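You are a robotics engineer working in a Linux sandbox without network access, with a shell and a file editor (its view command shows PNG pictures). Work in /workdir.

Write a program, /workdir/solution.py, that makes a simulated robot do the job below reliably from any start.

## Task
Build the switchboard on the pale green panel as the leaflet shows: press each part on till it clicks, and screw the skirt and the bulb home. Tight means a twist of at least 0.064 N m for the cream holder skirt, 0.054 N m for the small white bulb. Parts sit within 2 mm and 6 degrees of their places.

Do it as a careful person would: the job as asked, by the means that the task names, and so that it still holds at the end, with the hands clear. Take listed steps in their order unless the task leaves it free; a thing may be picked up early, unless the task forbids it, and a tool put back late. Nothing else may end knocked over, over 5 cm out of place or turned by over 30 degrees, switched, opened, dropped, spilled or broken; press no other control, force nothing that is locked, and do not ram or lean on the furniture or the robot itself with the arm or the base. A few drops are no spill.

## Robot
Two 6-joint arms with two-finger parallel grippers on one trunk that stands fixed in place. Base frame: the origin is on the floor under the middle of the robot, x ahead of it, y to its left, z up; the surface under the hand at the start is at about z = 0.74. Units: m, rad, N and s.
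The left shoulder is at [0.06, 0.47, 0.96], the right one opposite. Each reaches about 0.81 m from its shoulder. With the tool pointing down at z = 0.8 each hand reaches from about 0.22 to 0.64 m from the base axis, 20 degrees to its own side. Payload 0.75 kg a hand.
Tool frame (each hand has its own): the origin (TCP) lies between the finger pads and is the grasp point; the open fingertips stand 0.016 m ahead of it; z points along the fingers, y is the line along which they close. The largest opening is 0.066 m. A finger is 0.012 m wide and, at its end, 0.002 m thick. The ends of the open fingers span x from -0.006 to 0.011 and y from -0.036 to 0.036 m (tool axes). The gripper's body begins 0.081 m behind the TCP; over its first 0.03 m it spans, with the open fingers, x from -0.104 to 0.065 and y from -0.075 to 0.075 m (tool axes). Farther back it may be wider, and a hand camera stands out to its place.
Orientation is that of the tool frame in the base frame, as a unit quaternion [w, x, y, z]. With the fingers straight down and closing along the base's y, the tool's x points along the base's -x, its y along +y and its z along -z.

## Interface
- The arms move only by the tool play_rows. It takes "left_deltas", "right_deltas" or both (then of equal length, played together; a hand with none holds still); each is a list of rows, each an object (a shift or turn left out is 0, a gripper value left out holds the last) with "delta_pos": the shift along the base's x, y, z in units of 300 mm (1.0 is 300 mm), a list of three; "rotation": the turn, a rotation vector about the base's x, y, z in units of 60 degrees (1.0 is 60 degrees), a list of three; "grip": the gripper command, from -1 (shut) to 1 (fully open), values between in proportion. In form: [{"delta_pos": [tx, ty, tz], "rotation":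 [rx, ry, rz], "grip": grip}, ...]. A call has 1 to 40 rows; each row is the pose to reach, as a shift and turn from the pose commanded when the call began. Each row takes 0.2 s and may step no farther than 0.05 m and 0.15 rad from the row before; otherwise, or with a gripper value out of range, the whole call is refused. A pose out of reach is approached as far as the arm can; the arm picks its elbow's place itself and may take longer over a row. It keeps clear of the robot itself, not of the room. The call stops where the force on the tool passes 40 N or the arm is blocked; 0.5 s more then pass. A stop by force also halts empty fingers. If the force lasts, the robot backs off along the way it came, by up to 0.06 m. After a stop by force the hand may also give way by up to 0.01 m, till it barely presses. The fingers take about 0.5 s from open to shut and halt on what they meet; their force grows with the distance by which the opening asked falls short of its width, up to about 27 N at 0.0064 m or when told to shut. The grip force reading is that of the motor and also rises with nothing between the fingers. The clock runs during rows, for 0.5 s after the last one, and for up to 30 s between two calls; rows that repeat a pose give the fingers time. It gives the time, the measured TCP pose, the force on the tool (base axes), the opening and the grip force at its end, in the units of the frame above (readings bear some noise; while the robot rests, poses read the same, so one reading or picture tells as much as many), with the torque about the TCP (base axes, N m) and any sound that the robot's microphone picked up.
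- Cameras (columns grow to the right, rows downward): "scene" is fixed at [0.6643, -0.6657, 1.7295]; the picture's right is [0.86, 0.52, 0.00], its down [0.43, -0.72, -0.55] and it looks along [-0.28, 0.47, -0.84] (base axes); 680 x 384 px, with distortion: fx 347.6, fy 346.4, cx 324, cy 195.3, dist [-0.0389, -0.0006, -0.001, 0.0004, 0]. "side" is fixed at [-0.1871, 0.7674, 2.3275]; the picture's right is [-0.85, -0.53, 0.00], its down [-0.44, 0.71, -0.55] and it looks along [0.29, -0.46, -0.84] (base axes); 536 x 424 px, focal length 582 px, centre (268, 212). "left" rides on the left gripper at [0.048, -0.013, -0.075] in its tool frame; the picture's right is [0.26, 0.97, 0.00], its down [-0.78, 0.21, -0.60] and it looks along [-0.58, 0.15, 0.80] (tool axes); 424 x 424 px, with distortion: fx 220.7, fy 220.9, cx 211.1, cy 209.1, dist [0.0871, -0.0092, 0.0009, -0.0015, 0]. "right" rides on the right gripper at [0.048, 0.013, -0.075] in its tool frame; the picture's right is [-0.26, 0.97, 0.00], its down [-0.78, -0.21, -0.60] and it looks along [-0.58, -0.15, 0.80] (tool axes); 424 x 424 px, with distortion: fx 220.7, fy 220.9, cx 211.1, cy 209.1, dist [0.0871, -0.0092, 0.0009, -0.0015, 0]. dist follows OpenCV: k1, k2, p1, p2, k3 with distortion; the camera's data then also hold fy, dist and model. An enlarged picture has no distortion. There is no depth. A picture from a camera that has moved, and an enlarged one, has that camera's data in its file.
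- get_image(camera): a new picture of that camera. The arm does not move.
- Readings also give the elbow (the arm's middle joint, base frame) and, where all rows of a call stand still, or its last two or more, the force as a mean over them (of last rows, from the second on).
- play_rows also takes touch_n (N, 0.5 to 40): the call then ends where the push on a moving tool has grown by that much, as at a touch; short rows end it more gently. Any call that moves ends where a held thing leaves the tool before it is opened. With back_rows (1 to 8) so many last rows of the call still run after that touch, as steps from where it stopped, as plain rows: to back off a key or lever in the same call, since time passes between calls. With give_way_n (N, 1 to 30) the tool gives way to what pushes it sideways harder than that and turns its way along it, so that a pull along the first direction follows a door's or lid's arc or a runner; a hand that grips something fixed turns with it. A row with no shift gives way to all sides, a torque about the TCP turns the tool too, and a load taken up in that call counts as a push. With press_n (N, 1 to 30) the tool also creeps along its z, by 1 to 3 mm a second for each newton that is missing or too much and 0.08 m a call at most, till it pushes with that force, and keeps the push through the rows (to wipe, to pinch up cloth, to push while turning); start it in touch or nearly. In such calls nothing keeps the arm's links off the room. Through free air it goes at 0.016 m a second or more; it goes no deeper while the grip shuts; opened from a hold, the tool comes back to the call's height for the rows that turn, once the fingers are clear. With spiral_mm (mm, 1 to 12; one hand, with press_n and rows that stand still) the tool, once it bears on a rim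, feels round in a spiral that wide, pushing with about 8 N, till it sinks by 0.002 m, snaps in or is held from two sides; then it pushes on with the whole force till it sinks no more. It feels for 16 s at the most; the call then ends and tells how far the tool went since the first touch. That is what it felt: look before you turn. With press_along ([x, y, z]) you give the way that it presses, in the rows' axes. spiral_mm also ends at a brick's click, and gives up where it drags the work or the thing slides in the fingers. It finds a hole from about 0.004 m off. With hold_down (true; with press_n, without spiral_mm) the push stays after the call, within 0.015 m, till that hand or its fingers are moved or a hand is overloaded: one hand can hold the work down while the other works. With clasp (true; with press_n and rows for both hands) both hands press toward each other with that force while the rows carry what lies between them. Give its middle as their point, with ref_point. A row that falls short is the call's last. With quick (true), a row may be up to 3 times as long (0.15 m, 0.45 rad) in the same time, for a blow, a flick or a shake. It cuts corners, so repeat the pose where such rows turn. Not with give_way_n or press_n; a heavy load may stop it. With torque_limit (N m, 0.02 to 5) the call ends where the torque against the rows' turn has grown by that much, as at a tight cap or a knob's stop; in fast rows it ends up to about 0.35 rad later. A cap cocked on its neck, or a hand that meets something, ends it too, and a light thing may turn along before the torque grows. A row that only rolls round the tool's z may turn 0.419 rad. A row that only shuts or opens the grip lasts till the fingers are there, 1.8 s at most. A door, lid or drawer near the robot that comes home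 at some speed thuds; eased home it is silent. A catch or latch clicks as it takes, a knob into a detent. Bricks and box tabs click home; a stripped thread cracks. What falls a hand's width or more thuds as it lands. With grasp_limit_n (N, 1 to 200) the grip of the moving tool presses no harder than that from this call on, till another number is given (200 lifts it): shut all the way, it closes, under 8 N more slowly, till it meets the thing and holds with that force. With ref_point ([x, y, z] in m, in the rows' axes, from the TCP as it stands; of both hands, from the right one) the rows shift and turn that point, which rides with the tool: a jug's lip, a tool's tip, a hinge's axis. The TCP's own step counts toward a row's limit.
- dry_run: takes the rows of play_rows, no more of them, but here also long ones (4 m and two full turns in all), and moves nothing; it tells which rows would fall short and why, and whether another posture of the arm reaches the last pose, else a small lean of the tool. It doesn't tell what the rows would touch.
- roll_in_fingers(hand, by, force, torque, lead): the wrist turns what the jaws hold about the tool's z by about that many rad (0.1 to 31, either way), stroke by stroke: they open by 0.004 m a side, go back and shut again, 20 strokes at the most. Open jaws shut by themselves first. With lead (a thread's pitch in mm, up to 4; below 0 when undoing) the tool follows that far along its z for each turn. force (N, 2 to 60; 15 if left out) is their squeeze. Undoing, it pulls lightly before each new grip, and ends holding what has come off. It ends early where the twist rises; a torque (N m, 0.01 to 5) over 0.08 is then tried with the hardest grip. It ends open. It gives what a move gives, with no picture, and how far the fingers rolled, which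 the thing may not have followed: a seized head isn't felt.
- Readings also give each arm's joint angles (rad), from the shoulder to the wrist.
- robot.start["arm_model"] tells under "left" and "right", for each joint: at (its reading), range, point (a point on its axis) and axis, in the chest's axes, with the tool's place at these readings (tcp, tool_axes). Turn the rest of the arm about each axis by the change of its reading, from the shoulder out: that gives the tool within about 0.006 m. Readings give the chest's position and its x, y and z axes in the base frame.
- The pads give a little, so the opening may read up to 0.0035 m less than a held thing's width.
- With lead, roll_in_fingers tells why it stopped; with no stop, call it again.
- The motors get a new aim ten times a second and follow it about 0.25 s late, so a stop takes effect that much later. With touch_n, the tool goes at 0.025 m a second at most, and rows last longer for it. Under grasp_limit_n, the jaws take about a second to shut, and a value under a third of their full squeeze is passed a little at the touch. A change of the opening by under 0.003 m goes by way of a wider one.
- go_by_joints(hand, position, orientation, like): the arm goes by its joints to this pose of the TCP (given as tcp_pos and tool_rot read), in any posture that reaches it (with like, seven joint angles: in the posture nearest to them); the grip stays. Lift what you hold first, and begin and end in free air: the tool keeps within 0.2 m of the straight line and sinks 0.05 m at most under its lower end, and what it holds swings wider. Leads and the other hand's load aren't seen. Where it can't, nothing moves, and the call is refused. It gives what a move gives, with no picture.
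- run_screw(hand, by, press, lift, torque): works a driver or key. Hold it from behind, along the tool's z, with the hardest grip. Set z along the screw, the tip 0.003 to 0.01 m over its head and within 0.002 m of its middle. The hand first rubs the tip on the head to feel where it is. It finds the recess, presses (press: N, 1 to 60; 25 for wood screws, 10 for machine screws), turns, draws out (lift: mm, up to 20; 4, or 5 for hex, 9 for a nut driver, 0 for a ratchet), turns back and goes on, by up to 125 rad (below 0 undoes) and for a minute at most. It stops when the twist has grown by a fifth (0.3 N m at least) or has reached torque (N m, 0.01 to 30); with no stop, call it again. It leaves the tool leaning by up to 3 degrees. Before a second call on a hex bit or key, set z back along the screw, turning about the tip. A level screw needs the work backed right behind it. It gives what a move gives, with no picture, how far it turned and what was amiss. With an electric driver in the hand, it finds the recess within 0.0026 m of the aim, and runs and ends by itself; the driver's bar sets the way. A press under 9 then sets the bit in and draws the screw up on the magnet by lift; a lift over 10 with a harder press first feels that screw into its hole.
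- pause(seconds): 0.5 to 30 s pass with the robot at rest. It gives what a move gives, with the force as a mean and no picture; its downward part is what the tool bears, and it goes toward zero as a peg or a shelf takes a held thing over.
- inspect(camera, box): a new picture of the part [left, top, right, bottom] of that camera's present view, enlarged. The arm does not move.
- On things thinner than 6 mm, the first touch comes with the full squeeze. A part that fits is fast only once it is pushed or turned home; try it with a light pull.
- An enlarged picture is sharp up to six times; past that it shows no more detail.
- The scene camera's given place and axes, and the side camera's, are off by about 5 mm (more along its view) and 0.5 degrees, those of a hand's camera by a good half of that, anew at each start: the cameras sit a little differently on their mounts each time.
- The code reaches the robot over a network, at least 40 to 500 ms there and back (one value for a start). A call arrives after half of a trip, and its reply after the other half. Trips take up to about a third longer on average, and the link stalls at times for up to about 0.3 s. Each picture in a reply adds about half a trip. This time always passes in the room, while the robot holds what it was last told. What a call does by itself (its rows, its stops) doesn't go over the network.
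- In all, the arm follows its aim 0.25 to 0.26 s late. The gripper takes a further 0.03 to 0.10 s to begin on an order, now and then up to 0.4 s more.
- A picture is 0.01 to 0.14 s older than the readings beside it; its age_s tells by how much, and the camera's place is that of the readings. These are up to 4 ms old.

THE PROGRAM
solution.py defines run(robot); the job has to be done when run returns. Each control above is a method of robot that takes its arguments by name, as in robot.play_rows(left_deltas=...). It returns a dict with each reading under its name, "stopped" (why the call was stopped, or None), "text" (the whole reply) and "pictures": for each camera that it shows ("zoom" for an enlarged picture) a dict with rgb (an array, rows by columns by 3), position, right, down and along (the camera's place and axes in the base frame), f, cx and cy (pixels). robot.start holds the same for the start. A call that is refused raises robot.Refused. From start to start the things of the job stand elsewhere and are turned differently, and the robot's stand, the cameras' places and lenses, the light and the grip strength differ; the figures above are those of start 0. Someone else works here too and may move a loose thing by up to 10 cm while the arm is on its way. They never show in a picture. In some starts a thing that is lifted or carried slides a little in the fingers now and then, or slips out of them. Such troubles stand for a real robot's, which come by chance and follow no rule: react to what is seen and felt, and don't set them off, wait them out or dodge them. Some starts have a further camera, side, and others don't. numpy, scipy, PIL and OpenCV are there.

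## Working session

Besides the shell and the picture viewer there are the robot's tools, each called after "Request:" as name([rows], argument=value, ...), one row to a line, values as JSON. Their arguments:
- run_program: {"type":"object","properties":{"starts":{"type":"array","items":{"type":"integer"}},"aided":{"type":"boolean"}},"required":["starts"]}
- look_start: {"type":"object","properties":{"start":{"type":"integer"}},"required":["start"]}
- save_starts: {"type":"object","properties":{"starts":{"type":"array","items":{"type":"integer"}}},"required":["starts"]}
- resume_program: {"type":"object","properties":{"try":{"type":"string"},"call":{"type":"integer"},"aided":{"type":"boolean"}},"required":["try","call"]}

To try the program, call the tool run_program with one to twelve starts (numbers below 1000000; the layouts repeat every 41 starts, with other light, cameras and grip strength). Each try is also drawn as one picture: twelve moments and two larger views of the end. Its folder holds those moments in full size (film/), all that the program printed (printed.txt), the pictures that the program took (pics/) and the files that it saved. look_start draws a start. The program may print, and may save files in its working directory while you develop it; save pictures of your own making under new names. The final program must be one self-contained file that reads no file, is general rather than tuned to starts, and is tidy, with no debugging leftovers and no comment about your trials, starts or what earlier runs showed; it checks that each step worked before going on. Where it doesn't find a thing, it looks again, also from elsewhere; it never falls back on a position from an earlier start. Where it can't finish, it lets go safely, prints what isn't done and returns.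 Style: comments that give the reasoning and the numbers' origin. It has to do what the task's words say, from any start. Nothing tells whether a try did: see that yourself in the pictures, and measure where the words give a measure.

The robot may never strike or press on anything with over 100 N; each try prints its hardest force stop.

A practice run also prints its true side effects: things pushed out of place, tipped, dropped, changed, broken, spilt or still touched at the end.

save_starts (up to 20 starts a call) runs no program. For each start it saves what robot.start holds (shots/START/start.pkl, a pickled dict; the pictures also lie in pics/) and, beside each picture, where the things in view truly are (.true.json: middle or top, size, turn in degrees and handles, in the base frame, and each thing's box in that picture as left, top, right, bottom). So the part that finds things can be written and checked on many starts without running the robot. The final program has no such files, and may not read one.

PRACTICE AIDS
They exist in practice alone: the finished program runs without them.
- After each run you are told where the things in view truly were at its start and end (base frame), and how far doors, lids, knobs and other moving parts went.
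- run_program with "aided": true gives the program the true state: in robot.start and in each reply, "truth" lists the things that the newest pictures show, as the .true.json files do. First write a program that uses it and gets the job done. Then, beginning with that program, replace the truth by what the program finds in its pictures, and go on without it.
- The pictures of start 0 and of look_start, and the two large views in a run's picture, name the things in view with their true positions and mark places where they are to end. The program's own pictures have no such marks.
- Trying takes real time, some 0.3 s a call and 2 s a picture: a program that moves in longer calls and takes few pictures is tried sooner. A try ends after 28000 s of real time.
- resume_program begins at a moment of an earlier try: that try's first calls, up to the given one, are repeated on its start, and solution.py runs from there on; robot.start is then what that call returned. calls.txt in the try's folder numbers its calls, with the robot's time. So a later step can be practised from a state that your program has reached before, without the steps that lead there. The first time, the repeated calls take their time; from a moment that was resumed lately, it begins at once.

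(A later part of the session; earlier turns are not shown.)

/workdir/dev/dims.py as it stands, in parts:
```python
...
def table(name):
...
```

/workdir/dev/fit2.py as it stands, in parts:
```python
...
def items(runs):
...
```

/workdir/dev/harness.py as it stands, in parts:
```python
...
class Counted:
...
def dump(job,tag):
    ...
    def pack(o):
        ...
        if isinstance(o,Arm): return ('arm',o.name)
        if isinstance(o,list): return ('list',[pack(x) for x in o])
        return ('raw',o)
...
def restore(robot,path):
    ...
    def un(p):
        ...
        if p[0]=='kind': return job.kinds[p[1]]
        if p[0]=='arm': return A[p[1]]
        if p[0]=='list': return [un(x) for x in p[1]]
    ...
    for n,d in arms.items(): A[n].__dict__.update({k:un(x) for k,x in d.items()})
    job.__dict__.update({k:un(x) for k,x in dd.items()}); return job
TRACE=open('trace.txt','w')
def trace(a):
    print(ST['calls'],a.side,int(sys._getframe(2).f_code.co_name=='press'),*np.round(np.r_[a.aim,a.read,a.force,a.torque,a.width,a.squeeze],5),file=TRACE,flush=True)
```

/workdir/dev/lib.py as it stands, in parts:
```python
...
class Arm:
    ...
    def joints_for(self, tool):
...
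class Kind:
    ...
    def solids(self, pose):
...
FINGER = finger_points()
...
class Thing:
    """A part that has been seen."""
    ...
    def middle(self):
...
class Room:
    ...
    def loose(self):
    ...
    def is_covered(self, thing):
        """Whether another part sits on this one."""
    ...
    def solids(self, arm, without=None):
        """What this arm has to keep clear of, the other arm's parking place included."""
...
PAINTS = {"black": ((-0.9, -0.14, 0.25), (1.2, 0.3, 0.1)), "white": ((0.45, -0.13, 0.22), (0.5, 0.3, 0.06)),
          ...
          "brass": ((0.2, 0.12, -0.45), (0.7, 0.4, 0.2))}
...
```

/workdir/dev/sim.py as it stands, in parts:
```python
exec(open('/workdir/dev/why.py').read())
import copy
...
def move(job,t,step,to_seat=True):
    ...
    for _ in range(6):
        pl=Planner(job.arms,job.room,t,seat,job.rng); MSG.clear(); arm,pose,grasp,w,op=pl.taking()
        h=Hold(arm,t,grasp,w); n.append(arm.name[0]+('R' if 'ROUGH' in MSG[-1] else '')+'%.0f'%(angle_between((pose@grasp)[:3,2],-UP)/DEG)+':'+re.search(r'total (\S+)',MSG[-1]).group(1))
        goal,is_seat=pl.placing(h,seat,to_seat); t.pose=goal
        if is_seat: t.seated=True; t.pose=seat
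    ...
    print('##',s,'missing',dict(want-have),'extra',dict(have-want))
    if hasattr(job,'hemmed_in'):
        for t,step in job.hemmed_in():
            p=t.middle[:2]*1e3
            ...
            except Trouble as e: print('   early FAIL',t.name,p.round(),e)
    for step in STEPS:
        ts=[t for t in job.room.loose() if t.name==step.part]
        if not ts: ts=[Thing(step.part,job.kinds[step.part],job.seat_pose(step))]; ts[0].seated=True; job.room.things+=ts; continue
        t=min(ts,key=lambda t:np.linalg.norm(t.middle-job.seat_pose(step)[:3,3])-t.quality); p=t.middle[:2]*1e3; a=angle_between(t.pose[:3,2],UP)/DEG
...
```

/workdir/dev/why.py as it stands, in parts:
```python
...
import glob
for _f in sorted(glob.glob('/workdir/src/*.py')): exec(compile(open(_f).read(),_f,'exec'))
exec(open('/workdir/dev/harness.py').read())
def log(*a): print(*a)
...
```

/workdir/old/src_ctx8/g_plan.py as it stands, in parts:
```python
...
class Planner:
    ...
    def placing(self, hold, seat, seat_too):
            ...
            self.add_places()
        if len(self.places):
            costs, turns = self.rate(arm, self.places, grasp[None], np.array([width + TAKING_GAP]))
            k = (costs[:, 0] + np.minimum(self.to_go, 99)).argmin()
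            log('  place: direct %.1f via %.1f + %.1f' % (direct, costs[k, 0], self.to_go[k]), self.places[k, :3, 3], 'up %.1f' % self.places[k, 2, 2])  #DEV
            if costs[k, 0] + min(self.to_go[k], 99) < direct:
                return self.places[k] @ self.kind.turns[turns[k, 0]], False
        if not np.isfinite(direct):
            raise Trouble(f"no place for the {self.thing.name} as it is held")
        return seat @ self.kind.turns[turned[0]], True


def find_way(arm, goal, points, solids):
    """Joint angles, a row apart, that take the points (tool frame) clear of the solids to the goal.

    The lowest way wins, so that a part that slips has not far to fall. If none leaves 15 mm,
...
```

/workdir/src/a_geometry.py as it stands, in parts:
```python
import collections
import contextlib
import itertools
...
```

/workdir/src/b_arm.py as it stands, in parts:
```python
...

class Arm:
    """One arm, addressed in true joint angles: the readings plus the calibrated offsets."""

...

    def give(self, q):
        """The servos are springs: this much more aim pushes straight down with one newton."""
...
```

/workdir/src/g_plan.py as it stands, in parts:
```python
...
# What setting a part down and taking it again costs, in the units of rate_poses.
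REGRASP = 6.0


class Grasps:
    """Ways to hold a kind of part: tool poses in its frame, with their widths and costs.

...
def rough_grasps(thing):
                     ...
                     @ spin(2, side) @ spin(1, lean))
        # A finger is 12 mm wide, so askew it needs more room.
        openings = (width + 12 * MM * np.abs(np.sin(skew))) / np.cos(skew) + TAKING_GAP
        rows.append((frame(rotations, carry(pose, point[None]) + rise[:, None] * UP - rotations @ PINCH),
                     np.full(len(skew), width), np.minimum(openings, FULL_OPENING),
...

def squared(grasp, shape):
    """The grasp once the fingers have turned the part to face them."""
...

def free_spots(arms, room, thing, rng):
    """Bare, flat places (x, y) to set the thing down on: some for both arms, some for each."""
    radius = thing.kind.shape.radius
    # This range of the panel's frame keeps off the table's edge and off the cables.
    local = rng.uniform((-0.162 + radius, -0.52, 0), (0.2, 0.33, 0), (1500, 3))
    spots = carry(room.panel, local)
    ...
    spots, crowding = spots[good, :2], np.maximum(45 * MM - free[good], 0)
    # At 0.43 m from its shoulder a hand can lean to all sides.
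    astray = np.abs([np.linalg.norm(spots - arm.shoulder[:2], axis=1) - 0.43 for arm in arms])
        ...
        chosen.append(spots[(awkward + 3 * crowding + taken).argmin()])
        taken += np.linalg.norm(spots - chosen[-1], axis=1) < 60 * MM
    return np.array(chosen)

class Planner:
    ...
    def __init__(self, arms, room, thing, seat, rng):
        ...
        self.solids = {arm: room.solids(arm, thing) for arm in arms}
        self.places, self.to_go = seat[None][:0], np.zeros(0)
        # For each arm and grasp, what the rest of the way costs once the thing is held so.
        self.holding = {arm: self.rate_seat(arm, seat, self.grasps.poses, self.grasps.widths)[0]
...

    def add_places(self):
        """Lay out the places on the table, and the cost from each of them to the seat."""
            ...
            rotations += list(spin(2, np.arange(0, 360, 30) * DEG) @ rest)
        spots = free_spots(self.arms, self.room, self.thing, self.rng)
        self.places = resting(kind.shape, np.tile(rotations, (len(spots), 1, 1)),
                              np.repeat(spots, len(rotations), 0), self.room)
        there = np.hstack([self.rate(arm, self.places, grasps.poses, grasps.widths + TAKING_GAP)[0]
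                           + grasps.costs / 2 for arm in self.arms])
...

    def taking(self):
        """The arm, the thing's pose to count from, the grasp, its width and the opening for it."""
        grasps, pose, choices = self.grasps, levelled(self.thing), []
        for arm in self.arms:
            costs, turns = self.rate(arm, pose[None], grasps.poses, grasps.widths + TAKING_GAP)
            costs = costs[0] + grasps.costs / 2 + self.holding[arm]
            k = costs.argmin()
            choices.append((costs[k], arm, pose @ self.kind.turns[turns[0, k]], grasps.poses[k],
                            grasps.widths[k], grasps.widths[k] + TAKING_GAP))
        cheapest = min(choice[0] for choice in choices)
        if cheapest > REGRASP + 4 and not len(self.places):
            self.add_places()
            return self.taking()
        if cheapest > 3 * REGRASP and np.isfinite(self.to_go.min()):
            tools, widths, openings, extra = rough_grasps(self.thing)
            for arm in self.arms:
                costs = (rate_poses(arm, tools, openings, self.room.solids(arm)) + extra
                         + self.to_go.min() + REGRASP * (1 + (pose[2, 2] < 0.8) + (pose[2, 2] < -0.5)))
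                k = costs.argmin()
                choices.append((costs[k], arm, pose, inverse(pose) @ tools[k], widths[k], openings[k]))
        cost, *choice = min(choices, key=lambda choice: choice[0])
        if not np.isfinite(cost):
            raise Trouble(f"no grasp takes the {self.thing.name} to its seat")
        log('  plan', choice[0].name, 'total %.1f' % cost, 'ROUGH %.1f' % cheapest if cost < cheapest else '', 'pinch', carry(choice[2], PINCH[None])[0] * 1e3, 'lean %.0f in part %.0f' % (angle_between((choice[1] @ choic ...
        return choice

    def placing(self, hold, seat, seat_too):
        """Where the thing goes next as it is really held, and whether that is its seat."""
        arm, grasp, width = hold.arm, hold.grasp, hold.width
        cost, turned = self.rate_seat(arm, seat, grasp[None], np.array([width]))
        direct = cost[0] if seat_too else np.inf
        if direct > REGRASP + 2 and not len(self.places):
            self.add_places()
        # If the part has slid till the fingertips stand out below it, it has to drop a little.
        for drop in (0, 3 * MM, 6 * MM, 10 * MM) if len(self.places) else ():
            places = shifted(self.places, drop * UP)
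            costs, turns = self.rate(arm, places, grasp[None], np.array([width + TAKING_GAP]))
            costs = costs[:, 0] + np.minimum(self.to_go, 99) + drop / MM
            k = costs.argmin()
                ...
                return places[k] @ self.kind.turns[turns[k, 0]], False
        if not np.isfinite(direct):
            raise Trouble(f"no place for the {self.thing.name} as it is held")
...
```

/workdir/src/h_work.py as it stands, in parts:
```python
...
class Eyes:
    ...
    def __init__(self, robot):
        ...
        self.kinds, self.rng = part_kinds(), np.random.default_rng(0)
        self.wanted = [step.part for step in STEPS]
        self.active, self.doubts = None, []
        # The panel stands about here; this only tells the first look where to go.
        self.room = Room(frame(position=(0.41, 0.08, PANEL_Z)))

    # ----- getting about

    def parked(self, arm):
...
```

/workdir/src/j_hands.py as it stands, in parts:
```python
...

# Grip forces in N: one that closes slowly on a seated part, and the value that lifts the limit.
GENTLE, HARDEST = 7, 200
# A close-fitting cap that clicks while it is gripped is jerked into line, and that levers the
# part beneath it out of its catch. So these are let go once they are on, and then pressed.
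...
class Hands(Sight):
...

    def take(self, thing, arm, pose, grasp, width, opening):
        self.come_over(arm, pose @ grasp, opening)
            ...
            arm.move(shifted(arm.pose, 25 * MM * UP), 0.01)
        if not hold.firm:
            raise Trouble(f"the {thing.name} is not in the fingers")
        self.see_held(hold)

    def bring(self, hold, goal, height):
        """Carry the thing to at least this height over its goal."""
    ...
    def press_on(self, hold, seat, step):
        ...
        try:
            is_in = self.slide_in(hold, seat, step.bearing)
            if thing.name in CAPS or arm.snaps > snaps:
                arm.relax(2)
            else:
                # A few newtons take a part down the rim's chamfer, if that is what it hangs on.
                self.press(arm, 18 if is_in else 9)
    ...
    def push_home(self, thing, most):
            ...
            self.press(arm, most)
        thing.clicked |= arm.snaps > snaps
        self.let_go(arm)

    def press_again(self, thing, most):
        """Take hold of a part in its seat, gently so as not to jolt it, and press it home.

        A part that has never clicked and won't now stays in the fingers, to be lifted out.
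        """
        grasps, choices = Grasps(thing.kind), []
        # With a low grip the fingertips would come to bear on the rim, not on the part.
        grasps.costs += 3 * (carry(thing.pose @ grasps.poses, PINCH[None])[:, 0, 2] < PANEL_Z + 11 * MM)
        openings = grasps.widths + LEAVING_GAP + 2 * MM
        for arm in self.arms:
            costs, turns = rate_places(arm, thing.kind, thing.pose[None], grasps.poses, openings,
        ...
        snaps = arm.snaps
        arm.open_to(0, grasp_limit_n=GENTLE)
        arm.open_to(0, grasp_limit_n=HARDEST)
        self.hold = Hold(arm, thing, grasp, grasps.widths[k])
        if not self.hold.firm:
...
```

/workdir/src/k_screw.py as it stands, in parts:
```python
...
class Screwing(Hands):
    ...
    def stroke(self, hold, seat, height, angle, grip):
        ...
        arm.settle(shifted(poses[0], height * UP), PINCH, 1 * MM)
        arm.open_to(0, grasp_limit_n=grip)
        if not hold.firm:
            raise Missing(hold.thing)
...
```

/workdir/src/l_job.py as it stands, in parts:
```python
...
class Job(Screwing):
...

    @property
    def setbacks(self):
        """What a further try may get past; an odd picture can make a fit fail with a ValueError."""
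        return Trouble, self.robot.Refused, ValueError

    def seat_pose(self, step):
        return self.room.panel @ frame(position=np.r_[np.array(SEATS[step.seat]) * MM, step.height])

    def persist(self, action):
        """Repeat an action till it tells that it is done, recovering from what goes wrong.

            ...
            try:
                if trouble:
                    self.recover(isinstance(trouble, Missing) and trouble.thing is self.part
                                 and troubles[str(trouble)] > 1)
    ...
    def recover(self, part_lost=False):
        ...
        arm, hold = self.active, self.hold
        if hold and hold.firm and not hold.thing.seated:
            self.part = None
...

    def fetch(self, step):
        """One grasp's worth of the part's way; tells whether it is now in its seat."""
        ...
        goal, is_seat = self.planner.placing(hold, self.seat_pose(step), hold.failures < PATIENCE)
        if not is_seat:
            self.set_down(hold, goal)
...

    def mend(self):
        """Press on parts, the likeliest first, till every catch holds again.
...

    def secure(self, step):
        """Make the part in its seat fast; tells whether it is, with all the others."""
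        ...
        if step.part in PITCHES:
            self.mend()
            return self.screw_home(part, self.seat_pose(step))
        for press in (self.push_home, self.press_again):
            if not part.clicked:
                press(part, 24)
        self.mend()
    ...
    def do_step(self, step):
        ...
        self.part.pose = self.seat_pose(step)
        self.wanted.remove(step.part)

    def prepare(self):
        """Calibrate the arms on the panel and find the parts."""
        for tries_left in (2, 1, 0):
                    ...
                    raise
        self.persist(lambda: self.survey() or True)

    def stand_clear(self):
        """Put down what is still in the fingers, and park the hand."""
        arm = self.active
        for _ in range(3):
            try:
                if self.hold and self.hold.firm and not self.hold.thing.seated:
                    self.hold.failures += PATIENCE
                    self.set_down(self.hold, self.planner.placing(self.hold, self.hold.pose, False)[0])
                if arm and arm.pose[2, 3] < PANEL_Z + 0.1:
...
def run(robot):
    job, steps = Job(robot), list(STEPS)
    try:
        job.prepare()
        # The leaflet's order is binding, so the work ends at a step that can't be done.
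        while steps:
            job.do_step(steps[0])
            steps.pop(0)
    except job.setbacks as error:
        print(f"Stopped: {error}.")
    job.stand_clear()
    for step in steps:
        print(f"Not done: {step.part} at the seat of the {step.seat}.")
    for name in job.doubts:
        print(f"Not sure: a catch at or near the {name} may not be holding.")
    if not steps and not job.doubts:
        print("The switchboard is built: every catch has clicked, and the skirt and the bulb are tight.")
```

```bash
cd /workdir && python3 - <<'E'
def sub(p,pairs):
    p='/workdir/src/'+p; s=open(p).read()
    for a,b in pairs:
        assert s.count(a)==1,(p,a,s.count(a))
        s=s.replace(a,b)
    open(p,'w').write(s)
s=open('/workdir/src/g_plan.py').read()
old_sq=s[s.index('def squared('):s.index('def free_spots(')]
old_take=s[s.index('    def taking(self):'):s.index('        # If the part has slid till')]
sub('g_plan.py',[(old_sq,'''def askew_width(width, skew):
    """The opening that a part needs askew, between fingertips that are 9 mm wide."""
    return (width + 9 * MM * np.abs(np.sin(skew))) / np.cos(skew)


def squared(grasp, shape, width, opening):
    """The grasp once the fingers have turned the part toward them as far as their opening shows."""
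    closing, pinch = grasp[:3, 1], carry(grasp, PINCH[None])[0]
    sides = np.array([unit(closing * [1, 1, 0]), UP]) if shape.rounded else np.eye(3)
    # Far askew, it is the width that tells which sides the fingers have met.
    sizes = (shape.high - shape.low)[[0, 2] if shape.rounded else [0, 1, 2]]
    side = sides[(np.abs(sides @ closing) - 0.2 * (np.abs(sizes - width) > 8 * MM)).argmax()]
    side = side * np.sign(side @ closing)
    skews = np.linspace(0, angle_between(closing, side), 25)
    # The pads give by about 2 mm.
    left = skews[np.abs(askew_width(width, skews) - opening - 2 * MM).argmin()]
    rotation = turn(unit(np.cross(closing, side)) * (skews[-1] - left)) @ grasp[:3, :3]
    return frame(rotation, pinch - rotation @ PINCH)


'''),
('''        # A finger is 12 mm wide, so askew it needs more room.
        openings = (width + 12 * MM * np.abs(np.sin(skew))) / np.cos(skew) + TAKING_GAP
''','''        openings = askew_width(width, 1.1 * skew) + TAKING_GAP
'''),
(old_take,'''    def taking(self):
        """The cheapest way to take the thing where it lies."""
        grasps, pose, choices = self.grasps, levelled(self.thing), []
        for arm in self.arms:
            costs, turns = self.rate(arm, pose[None], grasps.poses, grasps.widths + TAKING_GAP)
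            costs = costs[0] + grasps.costs / 2 + self.holding[arm]
            k = costs.argmin()
            choices.append(Taking(costs[k], arm, pose @ self.kind.turns[turns[0, k]], grasps.poses[k],
                                  grasps.widths[k], grasps.widths[k] + TAKING_GAP, False))
        cheapest = min(choice.cost for choice in choices)
        if cheapest > REGRASP + 4 and not len(self.places):
            self.add_places()
            return self.taking()
        if cheapest > 6 * REGRASP:
            tools, widths, openings, extra = rough_grasps(self.thing)
            for arm in self.arms:
                costs = rate_poses(arm, tools, openings, self.room.solids(arm)) + extra + 6 * REGRASP
                k = costs.argmin()
                choices.append(Taking(costs[k], arm, pose, inverse(pose) @ tools[k], widths[k], openings[k], True))
        choice = min(choices, key=lambda choice: choice.cost)
        if not np.isfinite(choice.cost):
            raise Stuck(self.thing)
        log('  plan', choice.arm.name, 'total %.1f' % choice.cost, 'ROUGH %.1f' % cheapest if choice.rough else '', 'pinch', carry(choice.grasp, PINCH[None])[0] * 1e3, 'lean %.0f in part %.0f' % (angle_between((choice.pose @ choice.grasp)[:3, 2], -UP) / DEG, angle_between(choice.grasp[:3, 2], -UP) / DEG), 'w %.0f open %.0f' % (choice.width * 1e3, choice.opening * 1e3))  #DEV
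        return choice

    def placing(self, hold, seat=None):
        """Where the thing goes next as it is really held, and whether that is the seat."""
        arm, grasp, width, direct = hold.arm, hold.grasp, max(hold.width, hold.arm.width * (hold.arm.grip < 0)), np.inf
        if seat is not None:
            (direct,), turned = self.rate_seat(arm, seat, grasp[None], np.array([width]))
        if direct > REGRASP + 2 and not len(self.places):
            self.add_places()
'''),
('''REGRASP = 6.0
''','''REGRASP = 6.0
# A way to take a thing: `grasp` is the tool's pose counted from `pose`, which is one of the
# thing's look-alike poses.
Taking = collections.namedtuple("Taking", "cost arm pose grasp width opening rough")
'''),
("np.array([width + TAKING_GAP]))\n            costs = costs[:, 0]","np.array([min(width + TAKING_GAP, FULL_OPENING)]))\n            costs = costs[:, 0]"),
])
sub('b_arm.py',[('''class Arm:
''','''class Stuck(Trouble):
    """No hand can get at a loose part."""

    def __init__(self, thing):
        super().__init__(f"no grasp takes the {thing.name}")
        self.thing = thing


class Arm:
''')])
sub('i_sight.py',[('''    @property
    def firm(self):
        # The pads give, so the opening reads up to 3.5 mm under the part's width.
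        return self.arm.grip < 0 and self.width - 5 * MM < self.arm.width < self.width + 2.5 * MM
''','''    @property
    def filled(self):
        """Whether the fingers are shut on anything; the thinnest part is 12 mm thick."""
        return self.arm.grip == -1 and self.arm.width > 5 * MM

    @property
    def firm(self):
        """Whether they hold it as planned. The pads give, so the opening reads up to 3.5 mm less."""
        return self.filled and self.width - 5 * MM < self.arm.width < self.width + 2.5 * MM
''')])
s=open('/workdir/src/j_hands.py').read()
old_t=s[s.index('    def take(self'):s.index('    def bring(')]
old_a=s[s.index('        grasps, choices = Grasps(thing.kind), []'):s.index('        openings = grasps.widths + LEAVING_GAP + 2')]
sub('j_hands.py',[(old_t,'''    def take(self, thing, taking):
        arm = taking.arm
        self.come_over(arm, taking.pose @ taking.grasp, taking.opening)
        thing.pose = self.see_lying(arm, thing, taking.pose)
        self.come_down(arm, thing.pose @ taking.grasp)
        arm.open_to(0)
        grasp = squared(inverse(thing.pose) @ arm.pose, thing.kind.shape, taking.width, arm.width)
        self.hold = hold = Hold(arm, thing, grasp, taking.width)
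        log('  shut %.1f' % (arm.width * 1e3))  #DEV
        # A rough grasp may jam askew. That is good enough to move the part, but not to seat it.
        hold.failures = PATIENCE * taking.rough
        if hold.firm or taking.rough and hold.filled:
            arm.move(shifted(arm.pose, 25 * MM * UP), 0.01)
        else:
            arm.open_to(taking.opening)
        if not hold.filled:
            raise Trouble(f"the {thing.name} is not in the fingers")
        self.see_held(hold)

'''),
('''        if not hold.firm:
            raise Trouble(f"the {hold.thing.name} has left the fingers")''','''        if not hold.filled:
            raise Trouble(f"the {hold.thing.name} has left the fingers")'''),
('''            is_in = self.slide_in(hold, seat, step.bearing)
            if thing.name in CAPS or arm.snaps > snaps:
                arm.relax(2)
            else:
''','''            is_in = self.slide_in(hold, seat, step.bearing + 1 * MM * (thing.name in CAPS))
            if thing.name not in CAPS and arm.snaps == snaps:
'''),
('''        thing.clicked |= arm.snaps > snaps
        self.let_go(arm)

    def press_again''','''        thing.clicked |= arm.snaps > snaps
        if thing.name in CAPS:
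            # Tips that part to both sides leave without dragging at the cap.
            arm.open_to(2 * thing.kind.blocks[0, 0] + 9 * MM)
        self.let_go(arm)

    def press_again'''),
(old_a,'''        grasps, choices = Grasps(thing.kind), []
        # The fingertips keep 5 mm above the rim, or they would come to bear on that instead.
        tips = carry(thing.pose @ grasps.poses, FINGER)[..., 2].min(1) - self.room.panel[2, 3]
        grasps.poses = shifted(grasps.poses, np.maximum(9.5 * MM - tips, 0)[:, None] * UP)
'''),
('''        arm.open_to(0, grasp_limit_n=GENTLE)
        arm.open_to(0, grasp_limit_n=HARDEST)
''','''        arm.grip_gently(HARDEST)
'''),
('''# Grip forces in N: one that closes slowly on a seated part, and the value that lifts the limit.
GENTLE, HARDEST = 7, 200
''','''# The grip force that lifts any limit on it.
HARDEST = 200
'''),
])
sub('b_arm.py',[('''    def give(self, q):''','''    def grip_gently(self, force):
        """Under 8 N the fingers close slowly, so they meet a seated part without jolting it."""
        self.open_to(0, grasp_limit_n=6)
        self.open_to(0, grasp_limit_n=force)

    def give(self, q):''')])
sub('k_screw.py',[("        arm.open_to(0, grasp_limit_n=grip)\n","        arm.grip_gently(grip)\n")])
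s=open('/workdir/src/l_job.py').read()
old=s[s.index('    def fetch(self'):s.index('        if not is_seat:')]
old_m=s[s.index('    def mend(self'):s.index('    def secure(')]
sub('l_job.py',[(old,'''    def pick_up(self, thing):
        step = next(step for step in self.steps if step.part == thing.name)
        self.planner = Planner(self.arms, self.room, thing, self.seat_pose(step), self.rng)
        self.take(thing, self.planner.taking())

    def clear_spot(self, point):
        """Move the part that lies at a point to a place where it is easy to take."""
        def things_there():
            return [t for t in self.room.loose() if np.linalg.norm(t.middle - point) < 25 * MM]

        if not self.hold and things_there():
            self.examine(things_there()[0])
        if not self.hold and things_there():
            self.pick_up(things_there()[0])
        if self.hold:
            self.set_down(self.hold, self.planner.placing(self.hold)[0])
        return True

    def is_hemmed_in(self, thing):
        """Whether the parts that are seated before this one will leave no good grasp on it."""
        last = max(k for k, step in enumerate(STEPS) if step.part == thing.name)
        built, grasps = copy.copy(self.room), Grasps(thing.kind)
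        built.things = [Thing(step.part, self.kinds[step.part], self.seat_pose(step)) for step in STEPS[:last]]
        return all(rate_places(arm, thing.kind, levelled(thing)[None], grasps.poses, grasps.widths + TAKING_GAP,
                               built.solids(arm))[0].min() > 9 for arm in self.arms)

    def fetch(self, step):
        """One grasp's worth of the part's way; tells whether it is now in its seat."""
        if not self.hold:
            try:
                self.pick_up(self.locate(step.part, self.seat_pose(step)))
            except Stuck as stuck:
                # The hand needs about 15 cm of free table to come in leaning.
                near = [t.middle for t in self.room.loose()
                        if 0 < np.linalg.norm(t.middle - stuck.thing.middle) < 0.15]
                if not near:
                    raise
                self.clear_spot(near[self.rng.integers(len(near))])
                return False
        hold = self.hold
        fit_to_seat = hold.thing.name == step.part and hold.failures < PATIENCE
        goal, is_seat = self.planner.placing(hold, self.seat_pose(step) if fit_to_seat else None)
'''),
(old_m,'''    def mend(self, step):
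        """Press on parts, the likeliest first, till every catch holds again.

        A catch takes only when its own part is pushed, not by way of what sits on that part. Of
        a stack, the lower part has the longer lever against it and is the likelier to be loose.
        """
        def distance(thing):
            return np.round(np.linalg.norm((thing.pose - self.part.pose)[:2, 3]), 2)

        self.due += self.doubts.pop(step.seat, 0)
        fast = sorted((thing for thing in self.room.things if thing.clicked),
                      key=lambda thing: (distance(thing), thing.pose[2, 3]))
        stack = [thing for thing in fast if distance(thing) == 0]
        # A finger may have brushed a neighbour. With other doubts open, its click would prove nothing.
        neighbours = [thing for thing in fast if 0 < distance(thing) < 0.075 and not self.doubts]
        # Pressing may loosen the other part of the stack, so that can take a few rounds.
        for thing in 3 * stack + neighbours + 2 * stack:
            if self.loose_catches > 0:
                log('  MEND', self.loose_catches, thing.name)  #DEV
                most = 21 if "carrier" in thing.name else 15
                (self.press_again if self.room.is_covered(thing) else self.push_home)(thing, most)
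        if self.loose_catches > 0:
            log('  UNBALANCED', self.loose_catches)  #DEV
            self.doubts[step.seat] = self.loose_catches
        self.due -= self.loose_catches

'''),
("            self.mend()\n            return self.screw","            self.mend(step)\n            return self.screw"),
("        self.mend()\n        self.see","        self.mend(step)\n        self.see"),
("                press(part, 24)","                press(part, 21)"),
("        if hold and hold.firm and not hold.thing.seated:","        if hold and hold.filled and not hold.thing.seated:"),
("                if self.hold and self.hold.firm and not","                if self.hold and self.hold.filled and not"),
("self.planner.placing(self.hold, self.hold.pose, False)[0]","self.planner.placing(self.hold)[0]"),
("        self.wanted.remove(step.part)\n","        self.steps.remove(step)\n"),
('''        """Calibrate the arms on the panel and find the parts."""''','''        """Calibrate the arms on the panel, find the parts, and fetch out those behind the panel."""'''),
('''        self.persist(lambda: self.survey() or True)
''','''        self.persist(lambda: self.survey() or True)
        for point in sorted((t.middle for t in self.room.loose() if self.is_hemmed_in(t)), key=tuple):
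            log('EARLY', point * 1e3)  #DEV
            # What can't be moved now gets another chance when its turn comes.
            with contextlib.suppress(Trouble):
                self.persist(lambda: self.clear_spot(point))
'''),
('''    job, steps = Job(robot), list(STEPS)
''','''    job = Job(robot)
'''),
('''        while steps:
            job.do_step(steps[0])
            steps.pop(0)
''','''        for step in STEPS:
            job.do_step(step)
'''),
("    for step in steps:\n        print","    for step in job.steps:\n        print"),
('''    for name in job.doubts:
        print(f"Not sure: a catch at or near the {name} may not be holding.")
    if not steps and''','''    for seat in job.doubts:
        print(f"Not sure: a catch at or near the {seat} may not be holding.")
    if not job.steps and'''),
])
sub('h_work.py',[('''        self.wanted = [step.part for step in STEPS]
        self.active, self.doubts = None, []
''','''        # The steps still to do, and for a seat how many catches there could not be made to click.
        self.steps, self.doubts, self.active = list(STEPS), {}, None
'''),
('''    # ----- getting about
''','''    @property
    def wanted(self):
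        return [step.part for step in self.steps]

    # ----- getting about
''')])
E
head -20 src/a_geometry.py; sed -i 's/^import contextlib$/import contextlib\nimport copy/' src/a_geometry.py
python3 - <<'E'
p='/workdir/dev/harness.py'; s=open(p).read()
s=s.replace("        if isinstance(o,list):","        if isinstance(o,Step): return ('step',STEPS.index(o))\n        if isinstance(o,list):")
s=s.replace("        if p[0]=='arm':","        if p[0]=='step': return STEPS[p[1]]\n        if p[0]=='arm':")
s=s.replace("    job.__dict__.update({k:un(x) for k,x in dd.items()}); return job","    job.__dict__.update({k:un(x) for k,x in dd.items()})\n    if 'wanted' in dd: job.steps=STEPS[19-len(job.__dict__.pop('wanted')):]; job.doubts={}\n    return job")
open(p,'w').write(s)
p='/workdir/dev/sim.py'; s=open(p).read()
s=s.replace("arm,pose,grasp,w,op=pl.taking()","_,arm,pose,grasp,w,op,rough=pl.taking(); arm.grip=1")
s=s.replace("pl.placing(h,seat,to_seat)","pl.placing(h,seat if to_seat and not rough else None)")
s=s.replace("    if hasattr(job,'hemmed_in'):\n        for t,step in job.hemmed_in():","    if 1:\n        for t,step in [(t,next(s for s in STEPS if s.part==t.name)) for t in sorted(job.room.loose(),key=lambda t:t.middle[0]) if job.is_hemmed_in(t)]:")
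open(p,'w').write(s)
E
(timeout 560 python3 dev/sim.py 14 15 2 10 9 > /tmp/s1.txt 2>&1 & timeout 560 python3 dev/sim.py 13 18 4 7 17 6 > /tmp/s2.txt 2>&1; wait); cat /tmp/s1.txt /tmp/s2.txt
```

```text
import collections
import contextlib
import itertools

import cv2
import numpy as np
from scipy.optimize import least_squares
from scipy.spatial.transform import Rotation

MM = 0.001
DEG = np.pi / 180
UP = np.array([0.0, 0.0, 1.0])


# ---------------------------------------------------------------------------------------------
# Poses and pictures
# ---------------------------------------------------------------------------------------------

def spin(axis, angle):
    """Turn about the x (0), y (1) or z (2) axis; `angle` may be an array."""
## 14 missing {} extra {}
   early bush [612.  64.] ['l37:9.5']
   cpu 34
## 15 missing {} extra {}
   early bush [611.  -0.] ['l45:40.7']
   early white carrier [645.  41.] ['lR50:43.7']
   white base [710. 273.] 5 ['l35:26.9', 'l52:19.1']
   brown base [377. 331.] 0 ['lR0:36.2', 'lR0:36.1', 'l0:15.8', 'r37:9.4']
   brown carrier [592. 373.] 90 ['lR0:36.1', 'l52:12.0', 'r23:3.1']
   bush [ 313. -137.] 180 ['r52:24.3', 'r60:11.2']
   cpu 227
## 2 missing {} extra {}
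   early breaker [556. 106.] ['lR28:41.3']
   early switch [620. -42.] ['r38:12.8']
   early cover [ 775. -447.] ['rR48:42.3']
   cpu 76
## 10 missing {} extra {'white base': 1, 'cover': 1}
   early brown base [584.  13.] ['r45:12.0']
   early FAIL breaker [629.  83.] no place for the breaker as it is held
   early FAIL white base [ 668. -189.] no grasp takes the white base
   early FAIL cover [673.  65.] no grasp takes the cover
   FAIL breaker [629.  83.] 20 no place for the breaker as it is held
   cpu 81
## 9 missing {} extra {}
   early brown base [604.  31.] ['l37:10.0']
   early breaker [728. 238.] ['lR40:43.5']
   cpu 74
## 11 missing {'brown carrier': 1} extra {'brown base': 1}
   brown base [601.  -3.] 0 ['lR48:21.4', 'r0:0.9']
   bush [539. 210.] 180 ['l38:24.5', 'l52:12.2']
   cpu 119
## 13 missing {} extra {}
   early white carrier [637. -23.] ['r48:24.7']
   cpu 74
## 18 missing {} extra {}
   early FAIL white base [630.  38.] no grasp takes the white base
   white base [630.  38.] 3 ['lR50:46.8', 'r23:4.7']
   lamp body [301.  50.] 90 ['l0:18.0', 'l52:11.1', 'r0:0.7']
   cpu 91
## 4 missing {} extra {}
   breaker [522. 204.] 0 ['l0:20.5', 'r52:13.8', 'r8:1.2']
   cpu 82
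## 7 missing {'knob': 1} extra {}
   brown base [304. 173.] 180 ['l37:20.1', 'r45:10.8', 'r0:0.9']
   cpu 98
## 17 missing {'brown carrier': 1} extra {}
   bush [ 567. -150.] 90 ['r23:24.2', 'l30:13.3', 'l0:0.7']
   cpu 65
## 6 missing {} extra {}
   early breaker [620. 337.] ['lR10:41.4']
   early switch [626.  62.] ['lR40:42.0']
   cpu 17
```

```bash
cd /workdir && python3 - <<'E'
def sub(p,pairs):
    p='/workdir/src/'+p; s=open(p).read()
    for a,b in pairs:
        assert s.count(a)==1,(p,a,s.count(a))
        s=s.replace(a,b)
    open(p,'w').write(s)
s=open('/workdir/src/g_plan.py').read()
old=s[s.index('        # If the part has slid till'):s.index('        if not np.isfinite(direct):')]
sub('g_plan.py',[(old,'''        if len(self.places):
            # If nothing else will do, the part goes down tilted as it is. If it has slid till the
            # fingertips stand out below it, it has to drop a little.
            places = np.r_[self.places, self.laid_out(spin(2, np.arange(0, 360, 30) * DEG) @ hold.pose[:3, :3])]
            to_go = np.r_[np.minimum(self.to_go, 60), np.full(len(places) - len(self.places), 80)]
            drops = np.repeat([0, 3, 6, 10], len(places))
            places = shifted(np.tile(places, (4, 1, 1)), drops[:, None] * MM * UP)
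            costs, turns = self.rate(arm, places, grasp[None], np.array([min(width + TAKING_GAP, FULL_OPENING)]))
            costs = costs[:, 0] + np.tile(to_go, 4) + 2 * drops
            k = costs.argmin()
            log('  place: direct %.1f via %.1f (%.1f) drop %d' % (direct, costs[k], to_go[k % len(to_go)], drops[k]), places[k, :3, 3], 'up %.1f' % places[k, 2, 2])  #DEV
            if costs[k] < direct:
                return places[k] @ self.kind.turns[turns[k, 0]], False
'''),
('''        spots = free_spots(self.arms, self.room, self.thing, self.rng)
        self.places = resting(kind.shape, np.tile(rotations, (len(spots), 1, 1)),
                              np.repeat(spots, len(rotations), 0), self.room)
''','''        self.spots = free_spots(self.arms, self.room, self.thing, self.rng)
        self.places = self.laid_out(rotations)
'''),
('''    def add_places(self):''','''    def laid_out(self, rotations):
        """The thing's poses in each of the attitudes on each of the free spots."""
        return resting(self.kind.shape, np.tile(rotations, (len(self.spots), 1, 1)),
                       np.repeat(self.spots, len(rotations), 0), self.room)

    def add_places(self):'''),
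("        self.places, self.to_go = seat[None][:0], np.zeros(0)\n","        self.spots = self.places = self.to_go = ()\n"),
])
s=open('/workdir/src/l_job.py').read()
old=s[s.index('            try:\n                self.pick_up(self.locate'):s.index('        hold = self.hold\n        fit_to')]
sub('l_job.py',[(old,'''            self.pick_up(self.locate(step.part, self.seat_pose(step)))
'''),
('''            self.set_down(self.hold, self.planner.placing(self.hold)[0])
        return True
''','''            self.set_down(self.hold, self.planner.placing(self.hold)[0])
        return not things_there()

    def make_room(self, thing):
        """Move one of a part's neighbours away: a leaning hand needs about 15 cm of free table."""
        near = [t.middle for t in self.room.loose() if 0 < np.linalg.norm(t.middle - thing.middle) < 0.15]
        if near:
            self.clear_spot(near[self.rng.integers(len(near))])
'''),
('''                if trouble:
                    self.recover(''','''                if isinstance(trouble, Stuck):
                    self.make_room(trouble.thing)
                elif trouble:
                    self.recover('''),
])
E
cat > /tmp/t10.py <<'E'
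import sys; sys.argv=['x']
exec(open('/workdir/dev/sim.py').read())
job=state_of(15)
for t in sorted(job.room.loose(),key=lambda t:t.middle[0]):
    if t.name in('bush','white carrier') and t.middle[0]>.6: print(move(job,t,next(s for s in STEPS if s.part==t.name),False),t.middle)
print([(t.name,(t.middle[:2]*1e3).round().tolist()) for t in job.room.loose() if t.middle[0]<.42])
t=[t for t in job.room.loose() if t.name=='brown base'][0]
import cProfile,pstats
pl=Planner(job.arms,job.room,t,job.seat_pose(STEPS[2]),job.rng); cProfile.run('pl.add_places()','/tmp/prof')
print(pl.spots*1e3); print(pl.to_go.reshape(8,-1).min(1)); print([pl.holding[a].min() for a in job.arms]); print(job.room.panel[:3,3])
pstats.Stats('/tmp/prof').sort_stats('tottime').print_stats(8)
E
python3 /tmp/t10.py 2>&1 | grep -v "^$" | cut -c1-250; grep -n "class Solid" -A22 src/a_geometry.py
```

```text
['l45:40.7'] [ 0.31 -0.14  0.75]
['l15:2.1'] [0.34 0.08 0.75]
['lR50:43.7'] [0.33 0.14 0.75]
[('brown base', [377.0, 331.0]), ('cover', [386.0, -323.0]), ('white carrier', [326.0, 143.0]), ('switch', [412.0, 132.0]), ('bush', [337.0, 75.0]), ('knob', [344.0, -73.0]), ('bush', [313.0, -137.0])]
[[ 399.62  235.65]
 [ 611.79   97.37]
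 [ 512.46 -282.86]
 [ 598.68  270.51]
 [ 533.81 -454.48]
 [ 574.96  212.68]
 [ 464.78 -373.55]
 [ 323.44 -360.67]]
[ inf  inf 9.21  inf 9.21  inf 9.21 9.21]
[np.float64(2.579451952048185), np.float64(inf)]
[0.46 0.02 0.76]
Tue Dec 22 00:34:28 2026    /tmp/prof
         144752 function calls in 4.814 seconds
   Ordered by: internal time
   List reduced from 157 to 8 due to restriction <8>
   ncalls  tottime  percall  cumtime  percall filename:lineno(function)
    10134    2.538    0.000    2.538    0.000 {method 'reduce' of 'numpy.ufunc' objects}
     3641    1.451    0.000    4.372    0.001 /workdir/src/d_shapes.py:128(distance)
     3641    0.389    0.000    0.389    0.000 {built-in method numpy._core._multiarray_umath.c_einsum}
       38    0.150    0.004    4.703    0.124 /workdir/src/e_room.py:38(clearance)
     2057    0.067    0.000    0.071    0.000 /workdir/src/a_geometry.py:53(carry)
       28    0.030    0.001    0.044    0.002 /workdir/src/b_arm.py:38(backward)
       14    0.014    0.001    4.791    0.342 /workdir/src/g_plan.py:54(rate_poses)
```

```bash
cd /workdir && sed -n 115,145p src/d_shapes.py
```

```text
        lifted = self.edge_points[ids] + 0.1 * MM * (self.normals_a[ids] + self.normals_b[ids])
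        ids = ids[~hidden(lifted, eye, self.faces)]
        return ids, marks[ids]


class Solid:
    """A box, or an upright cylinder, in the base frame."""

    def __init__(self, pose, low, high, rounded=False):
        low, high = np.array(low, float), np.array(high, float)
        self.pose = pose @ frame(position=(low + high) / 2)
        self.half, self.rounded = (high - low) / 2, rounded

    def distance(self, points):
        """Signed distance of each point from the surface."""
        local = np.abs((points - self.pose[:3, 3]) @ self.pose[:3, :3])
        if self.rounded:
            beyond = np.stack([np.hypot(local[..., 0], local[..., 1]) - self.half[0],
                               local[..., 2] - self.half[2]], -1)
        else:
            beyond = local - self.half
        outside = np.maximum(beyond, 0)
        return np.sqrt(np.einsum("...i,...i", outside, outside)) + np.minimum(beyond.max(-1), 0)


def finger_section(z):
    """A finger's edges in x and its inner and outer face beyond half the opening, in mm.

    Measured in the other hand's pictures: the fingers are wedges, and their inner faces lean
    so that the tips meet first.
    """
```

```bash
cd /workdir && cat > dev/ed.py <<'E'
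def sub(p,pairs):
    p='/workdir/src/'+p; s=open(p).read()
    for a,b in pairs:
        assert s.count(a)==1,(p,a,s.count(a))
        s=s.replace(a,b)
    open(p,'w').write(s)
def between(p,a,b):
    s=open('/workdir/src/'+p).read(); i=s.index(a); return s[i:s.index(b,i)]
E
python3 - <<'E'
exec(open('/workdir/dev/ed.py').read())
sub('d_shapes.py',[(between('d_shapes.py','        local = np.abs((points - self.pose','\n\ndef finger_section'),'''        local = np.abs(self.pose[:3, :3].T @ (points - self.pose[:3, 3]).reshape(-1, 3).T)
        if self.rounded:
            beyond = np.array([np.hypot(local[0], local[1]) - self.half[0], local[2] - self.half[2]])
        else:
            beyond = local - self.half[:, None]
        distances = np.sqrt((np.maximum(beyond, 0) ** 2).sum(0)) + np.minimum(beyond.max(0), 0)
        return distances.reshape(points.shape[:-1])
''')])
sub('g_plan.py',[("local = rng.uniform((-0.162 + radius, -0.52, 0), (0.2, 0.33, 0), (1500, 3))","local = rng.uniform((-0.146, -0.52, 0), (0.2, 0.33, 0), (5000, 3))"),
("    # This range of the panel's frame keeps off the table's edge and off the cables.","    # This range of the panel's frame keeps 26 mm from the table's edge, and off the cables."),
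(between('g_plan.py',"    # At 0.43 m from its shoulder","        taken +="),'''    # At 0.43 m from its shoulder a hand can lean to all sides; beyond 0.6 m only outward.
    astray = np.abs([np.linalg.norm(spots - arm.shoulder[:2], axis=1) - 0.43 for arm in arms])
    astray += 6 * np.maximum(astray - 0.17, 0)
    chosen, taken = [], np.zeros(len(spots))
    for awkward in [astray.max(0)] * 4 + list(astray) * 2:
        chosen.append(spots[(awkward + 3 * crowding + taken).argmin()])
'''),
("< 60 * MM\n    return np.array(chosen)","< 50 * MM\n    return np.array(chosen)"),
('''    def placing(self, hold, seat=None):
        """Where the thing goes next as it is really held, and whether that is the seat."""''','''    def placing(self, hold, seat=None, to_stay=False):
        """Where the thing goes next as it is really held, and whether that is the seat.

        A thing that is to stay there a while keeps off the strip where parts change hands.
        """'''),
("            drops = np.repeat(","            to_go += 70 * to_stay * (np.abs(places[:, 1, 3]) < 0.25)\n            drops = np.repeat("),
])
sub('l_job.py',[("            self.set_down(self.hold, self.planner.placing(self.hold)[0])\n        return not","            self.set_down(self.hold, self.planner.placing(self.hold, to_stay=True)[0])\n        return not")])
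p='/workdir/dev/sim.py'; s=open(p).read()
s=s.replace("if to_seat and not rough else None)","if to_seat and not rough else None,not to_seat)")
s=s.replace("h=Hold(arm,t,grasp,w);","h=Hold(arm,t,squared(grasp,t.kind.shape,w,w-2e-3),w); arm.read=arm.joints_for(pose@grasp)-arm.offsets;")
open(p,'w').write(s)
E
(timeout 560 python3 dev/sim.py 14 15 2 10 9 11 0 1 5 3 > /tmp/s1.txt 2>&1 & timeout 560 python3 dev/sim.py 13 18 4 7 17 6 8 12 16 19 > /tmp/s2.txt 2>&1; wait); cat /tmp/s1.txt /tmp/s2.txt | grep -v "cpu\|missing"; grep -h cpu /tmp/s1.txt /tmp/s2.txt | tr '\n' ' '
```

```text
   early bush [612.  64.] ['l37:9.5']
   early bush [611.  -0.] ['l45:41.0']
   early white carrier [645.  41.] ['lR50:43.7']
   brown carrier [592. 373.] 90 ['lR0:36.1', 'r52:11.7']
   bush [336. 149.] 180 ['l52:25.3', 'l60:13.2']
   early breaker [556. 106.] ['lR28:41.3']
   early switch [620. -42.] ['r38:12.8']
   early cover [ 775. -447.] ['rR48:42.3']
   early brown base [584.  13.] ['r45:12.0']
   early breaker [629.  83.] ['lR38:43.6']
   early FAIL white base [ 668. -189.] no grasp takes the white base
   early FAIL cover [673.  65.] no grasp takes the cover
   early brown base [604.  31.] ['l37:10.0']
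   early breaker [728. 238.] ['lR40:43.5']
   early brown base [601.  -3.] ['rR43:44.2']
   bush [539. 210.] 180 ['l38:22.3', 'l60:9.9']
   early white carrier [637. -23.] ['r48:24.7']
   early FAIL white base [630.  38.] no grasp takes the white base
   white base [630.  38.] 3 ['lR50:46.8', 'r8:2.4']
   lamp body [301.  50.] 90 ['l0:18.0', 'l52:11.1', 'r0:0.7']
   brown base [304. 173.] 180 ['l45:19.5', 'l52:10.7', 'r0:0.9']
   bush [306. -49.] 84 ['r2:22.9', 'r38:12.8', 'r0:0.6']
   bush [ 567. -150.] 90 ['r15:24.1', 'r38:13.3', 'r0:0.6']
   early breaker [620. 337.] ['lR10:41.4']
   early switch [626.  62.] ['lR40:42.0']
   early breaker [582.  84.] ['lR28:41.6']
   cpu 31    cpu 212    cpu 68    cpu 69    cpu 72    cpu 112    cpu 75    cpu 90    cpu 79    cpu 98    cpu 63    cpu 12    cpu 26    cpu 13    cpu 11    cpu 61 
```

```bash
cd /workdir
python3 dev/st.py 023_start7 12 'see .*q0|survey|plan|TROUBLE' 0 12 | cut -c1-200; grep -m1 "survey" runs/023_start7/log.txt | cut -c1-700;  python3 dev/st.py 023_start15 2 'see .*q0|survey|plan|TROUBLE|place' 0 26 | cut -c1-160; python3 - <<'E'
import json
for s,n in ((7,'knob'),(15,'brown fuse'),(10,'breaker')):
    d=json.load(open('/workdir/shots/%d/pics/000_scene.true.json'%s)); d=d if isinstance(d,list) else d.get('things',d)
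    print([ {k:v for k,v in t.items() if k in('name','middle','size','turn')} for t in d if n in t['name']])
E
```

```text
## 023_start7 12 7
261_survey outlet base 0 q0.66 (541 -306); bulb 79 q0.65 (660 -426); skirt 16 q0.50 (307 -307); holder 1 q0.68 (458 -536); cover 3 q0.57 (301 -437); l
262_survey holder 0 q0.69 (458 -535); bulb 79 q0.64 (659 -426); cover 2 q0.56 (301 -437); outlet base 0 q0.62 (541 -306); skirt 16 q0.65 (307 -307); l
263_survey outlet base 0 q0.66 (541 -306); bulb 79 q0.58 (659 -427); holder 0 q0.67 (458 -536); skirt 16 q0.54 (307 -307); cover 3 q0.55 (301 -438); l
TROUBLE Trouble the knob is not to be found fetch>locate
267_survey holder 0 q0.64 (458 -535); bulb 79 q0.67 (659 -426); cover 7 q0.51 (301 -437); outlet base 0 q0.53 (540 -306); skirt 172 q0.25 (307 -308); 
268_see knob 0 q0.57 (639 -448)
plan right total 2.6 pinch [0. 0. 12.] lean 15 in part 15 w 25
    001_survey holder 0 q0.57 (458 -535); bulb 79 q0.65 (660 -426); outlet base 0 q0.58 (541 -306); regulator 0 q0.71 (589 -164); white base 0 q0.60 (367 222); skirt 16 q0.53 (307 -307); breaker 0 q0.61 (582 -80); cover 3 q0.57 (302 -437); switch 0 q0.64 (698 155); switch 0 q0.70 (346 290); white carrier 0 q0.65 (410 42); switch 16 q0.74 (305 -175); brown carrier 0 q0.56 (463 277); brown base 180 q0.52 (304 173); lamp body 0 q0.50 (584 202); bush 84 q0.46 (306 -49); bush 0 q0.55 (448 96); lens 1 q0.74 (600 274)
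## 023_start15 2 15
032_see brown base 0 q0.67 (378 332)
plan left total 15.5 pinch [0. 0. 17.] lean 45 in part 45 w 54
place: direct inf via 3.6 + 9.2 [0.32 -0.21 0.74] up 1.0
037_see brown base 0 q0.25 (323 -207)
039_survey regulator 0 q0.66 (429 -254); bulb 0 q0.73 (650 -136); holder 0 q0.63 (628 -287); cover 0 q0.52 (386 -324); outlet base 0 q0.51 (433 -464);
042_survey cover 0 q0.49 (386 -324); regulator 0 q0.67 (429 -254); holder 0 q0.68 (628 -287); skirt 0 q0.24 (552 -357); bulb 0 q0.53 (650 -136); outle
043_see brown base 0 q0.30 (323 -207)
045_survey regulator 0 q0.64 (429 -254); holder 0 q0.69 (628 -287); cover 0 q0.57 (386 -324); bulb 1 q0.85 (650 -136); outlet base 0 q0.57 (433 -464);
TROUBLE Trouble the brown base is not to be found fetch>locate
047_see switch 1 q0.59 (412 132)
049_survey regulator 0 q0.67 (429 -254); bulb 0 q0.66 (649 -136); cover 0 q0.49 (386 -323); holder 0 q0.63 (628 -287); skirt 0 q0.28 (552 -357); outle
050_survey regulator 0 q0.67 (428 -254); cover 0 q0.48 (386 -323); holder 0 q0.67 (628 -287); bulb 16 q0.50 (649 -132); outlet base 0 q0.54 (433 -464)
051_see brown carrier 90 q0.83 (592 374)
053_see brown base 0 q0.57 (323 -207)
plan right total 3.1 pinch [0. 0. 17.] lean 15 in part 15 w 27
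[{'name': 'black regulator knob', 'size': [0.025, 0.026, 0.016]}]
[{'name': 'brown fuse base', 'size': [0.027, 0.054, 0.019]}, {'name': 'brown fuse carrier', 'size': [0.023, 0.044, 0.026]}]
[{'name': 'black circuit breaker', 'size': [0.032, 0.06, 0.043]}]
```

```bash
cd /workdir && cat > /tmp/t11.py <<'E'
exec(open('/workdir/dev/why.py').read())
job=load('023_start15/state_02.pkl'); rows=[]
for f in ('037_see','038_see','043_see','053_see'):
    v,p=loadview('023_start15/v_%s.pkl'%f); o=paint_odds(v,job.room)
    a=cv2.imread('/workdir/runs/023_start15/ov_%s.jpg'%f); b=np.repeat(((o[list(PAINTS).index('brown')]+1)*127).astype(np.uint8)[...,None],3,2)
    rows.append(np.vstack([cv2.resize(a,(300,300)),cv2.resize(b,(300,300))]))
job=load('023_start7/state_12.pkl')
v,p=loadview('023_start7/v_268_see.pkl'); o=paint_odds(v,job.room)
rows.append(np.vstack([cv2.resize(cv2.imread('/workdir/runs/023_start7/ov_268_see.jpg'),(300,300)),cv2.resize(np.repeat(((o[0]+1)*127).astype(np.uint8)[...,None],3,2),(300,300))]))
cv2.imwrite('/workdir/view/a.png',np.hstack(rows))
E
python3 /tmp/t11.py
```

```text
(no output)
```

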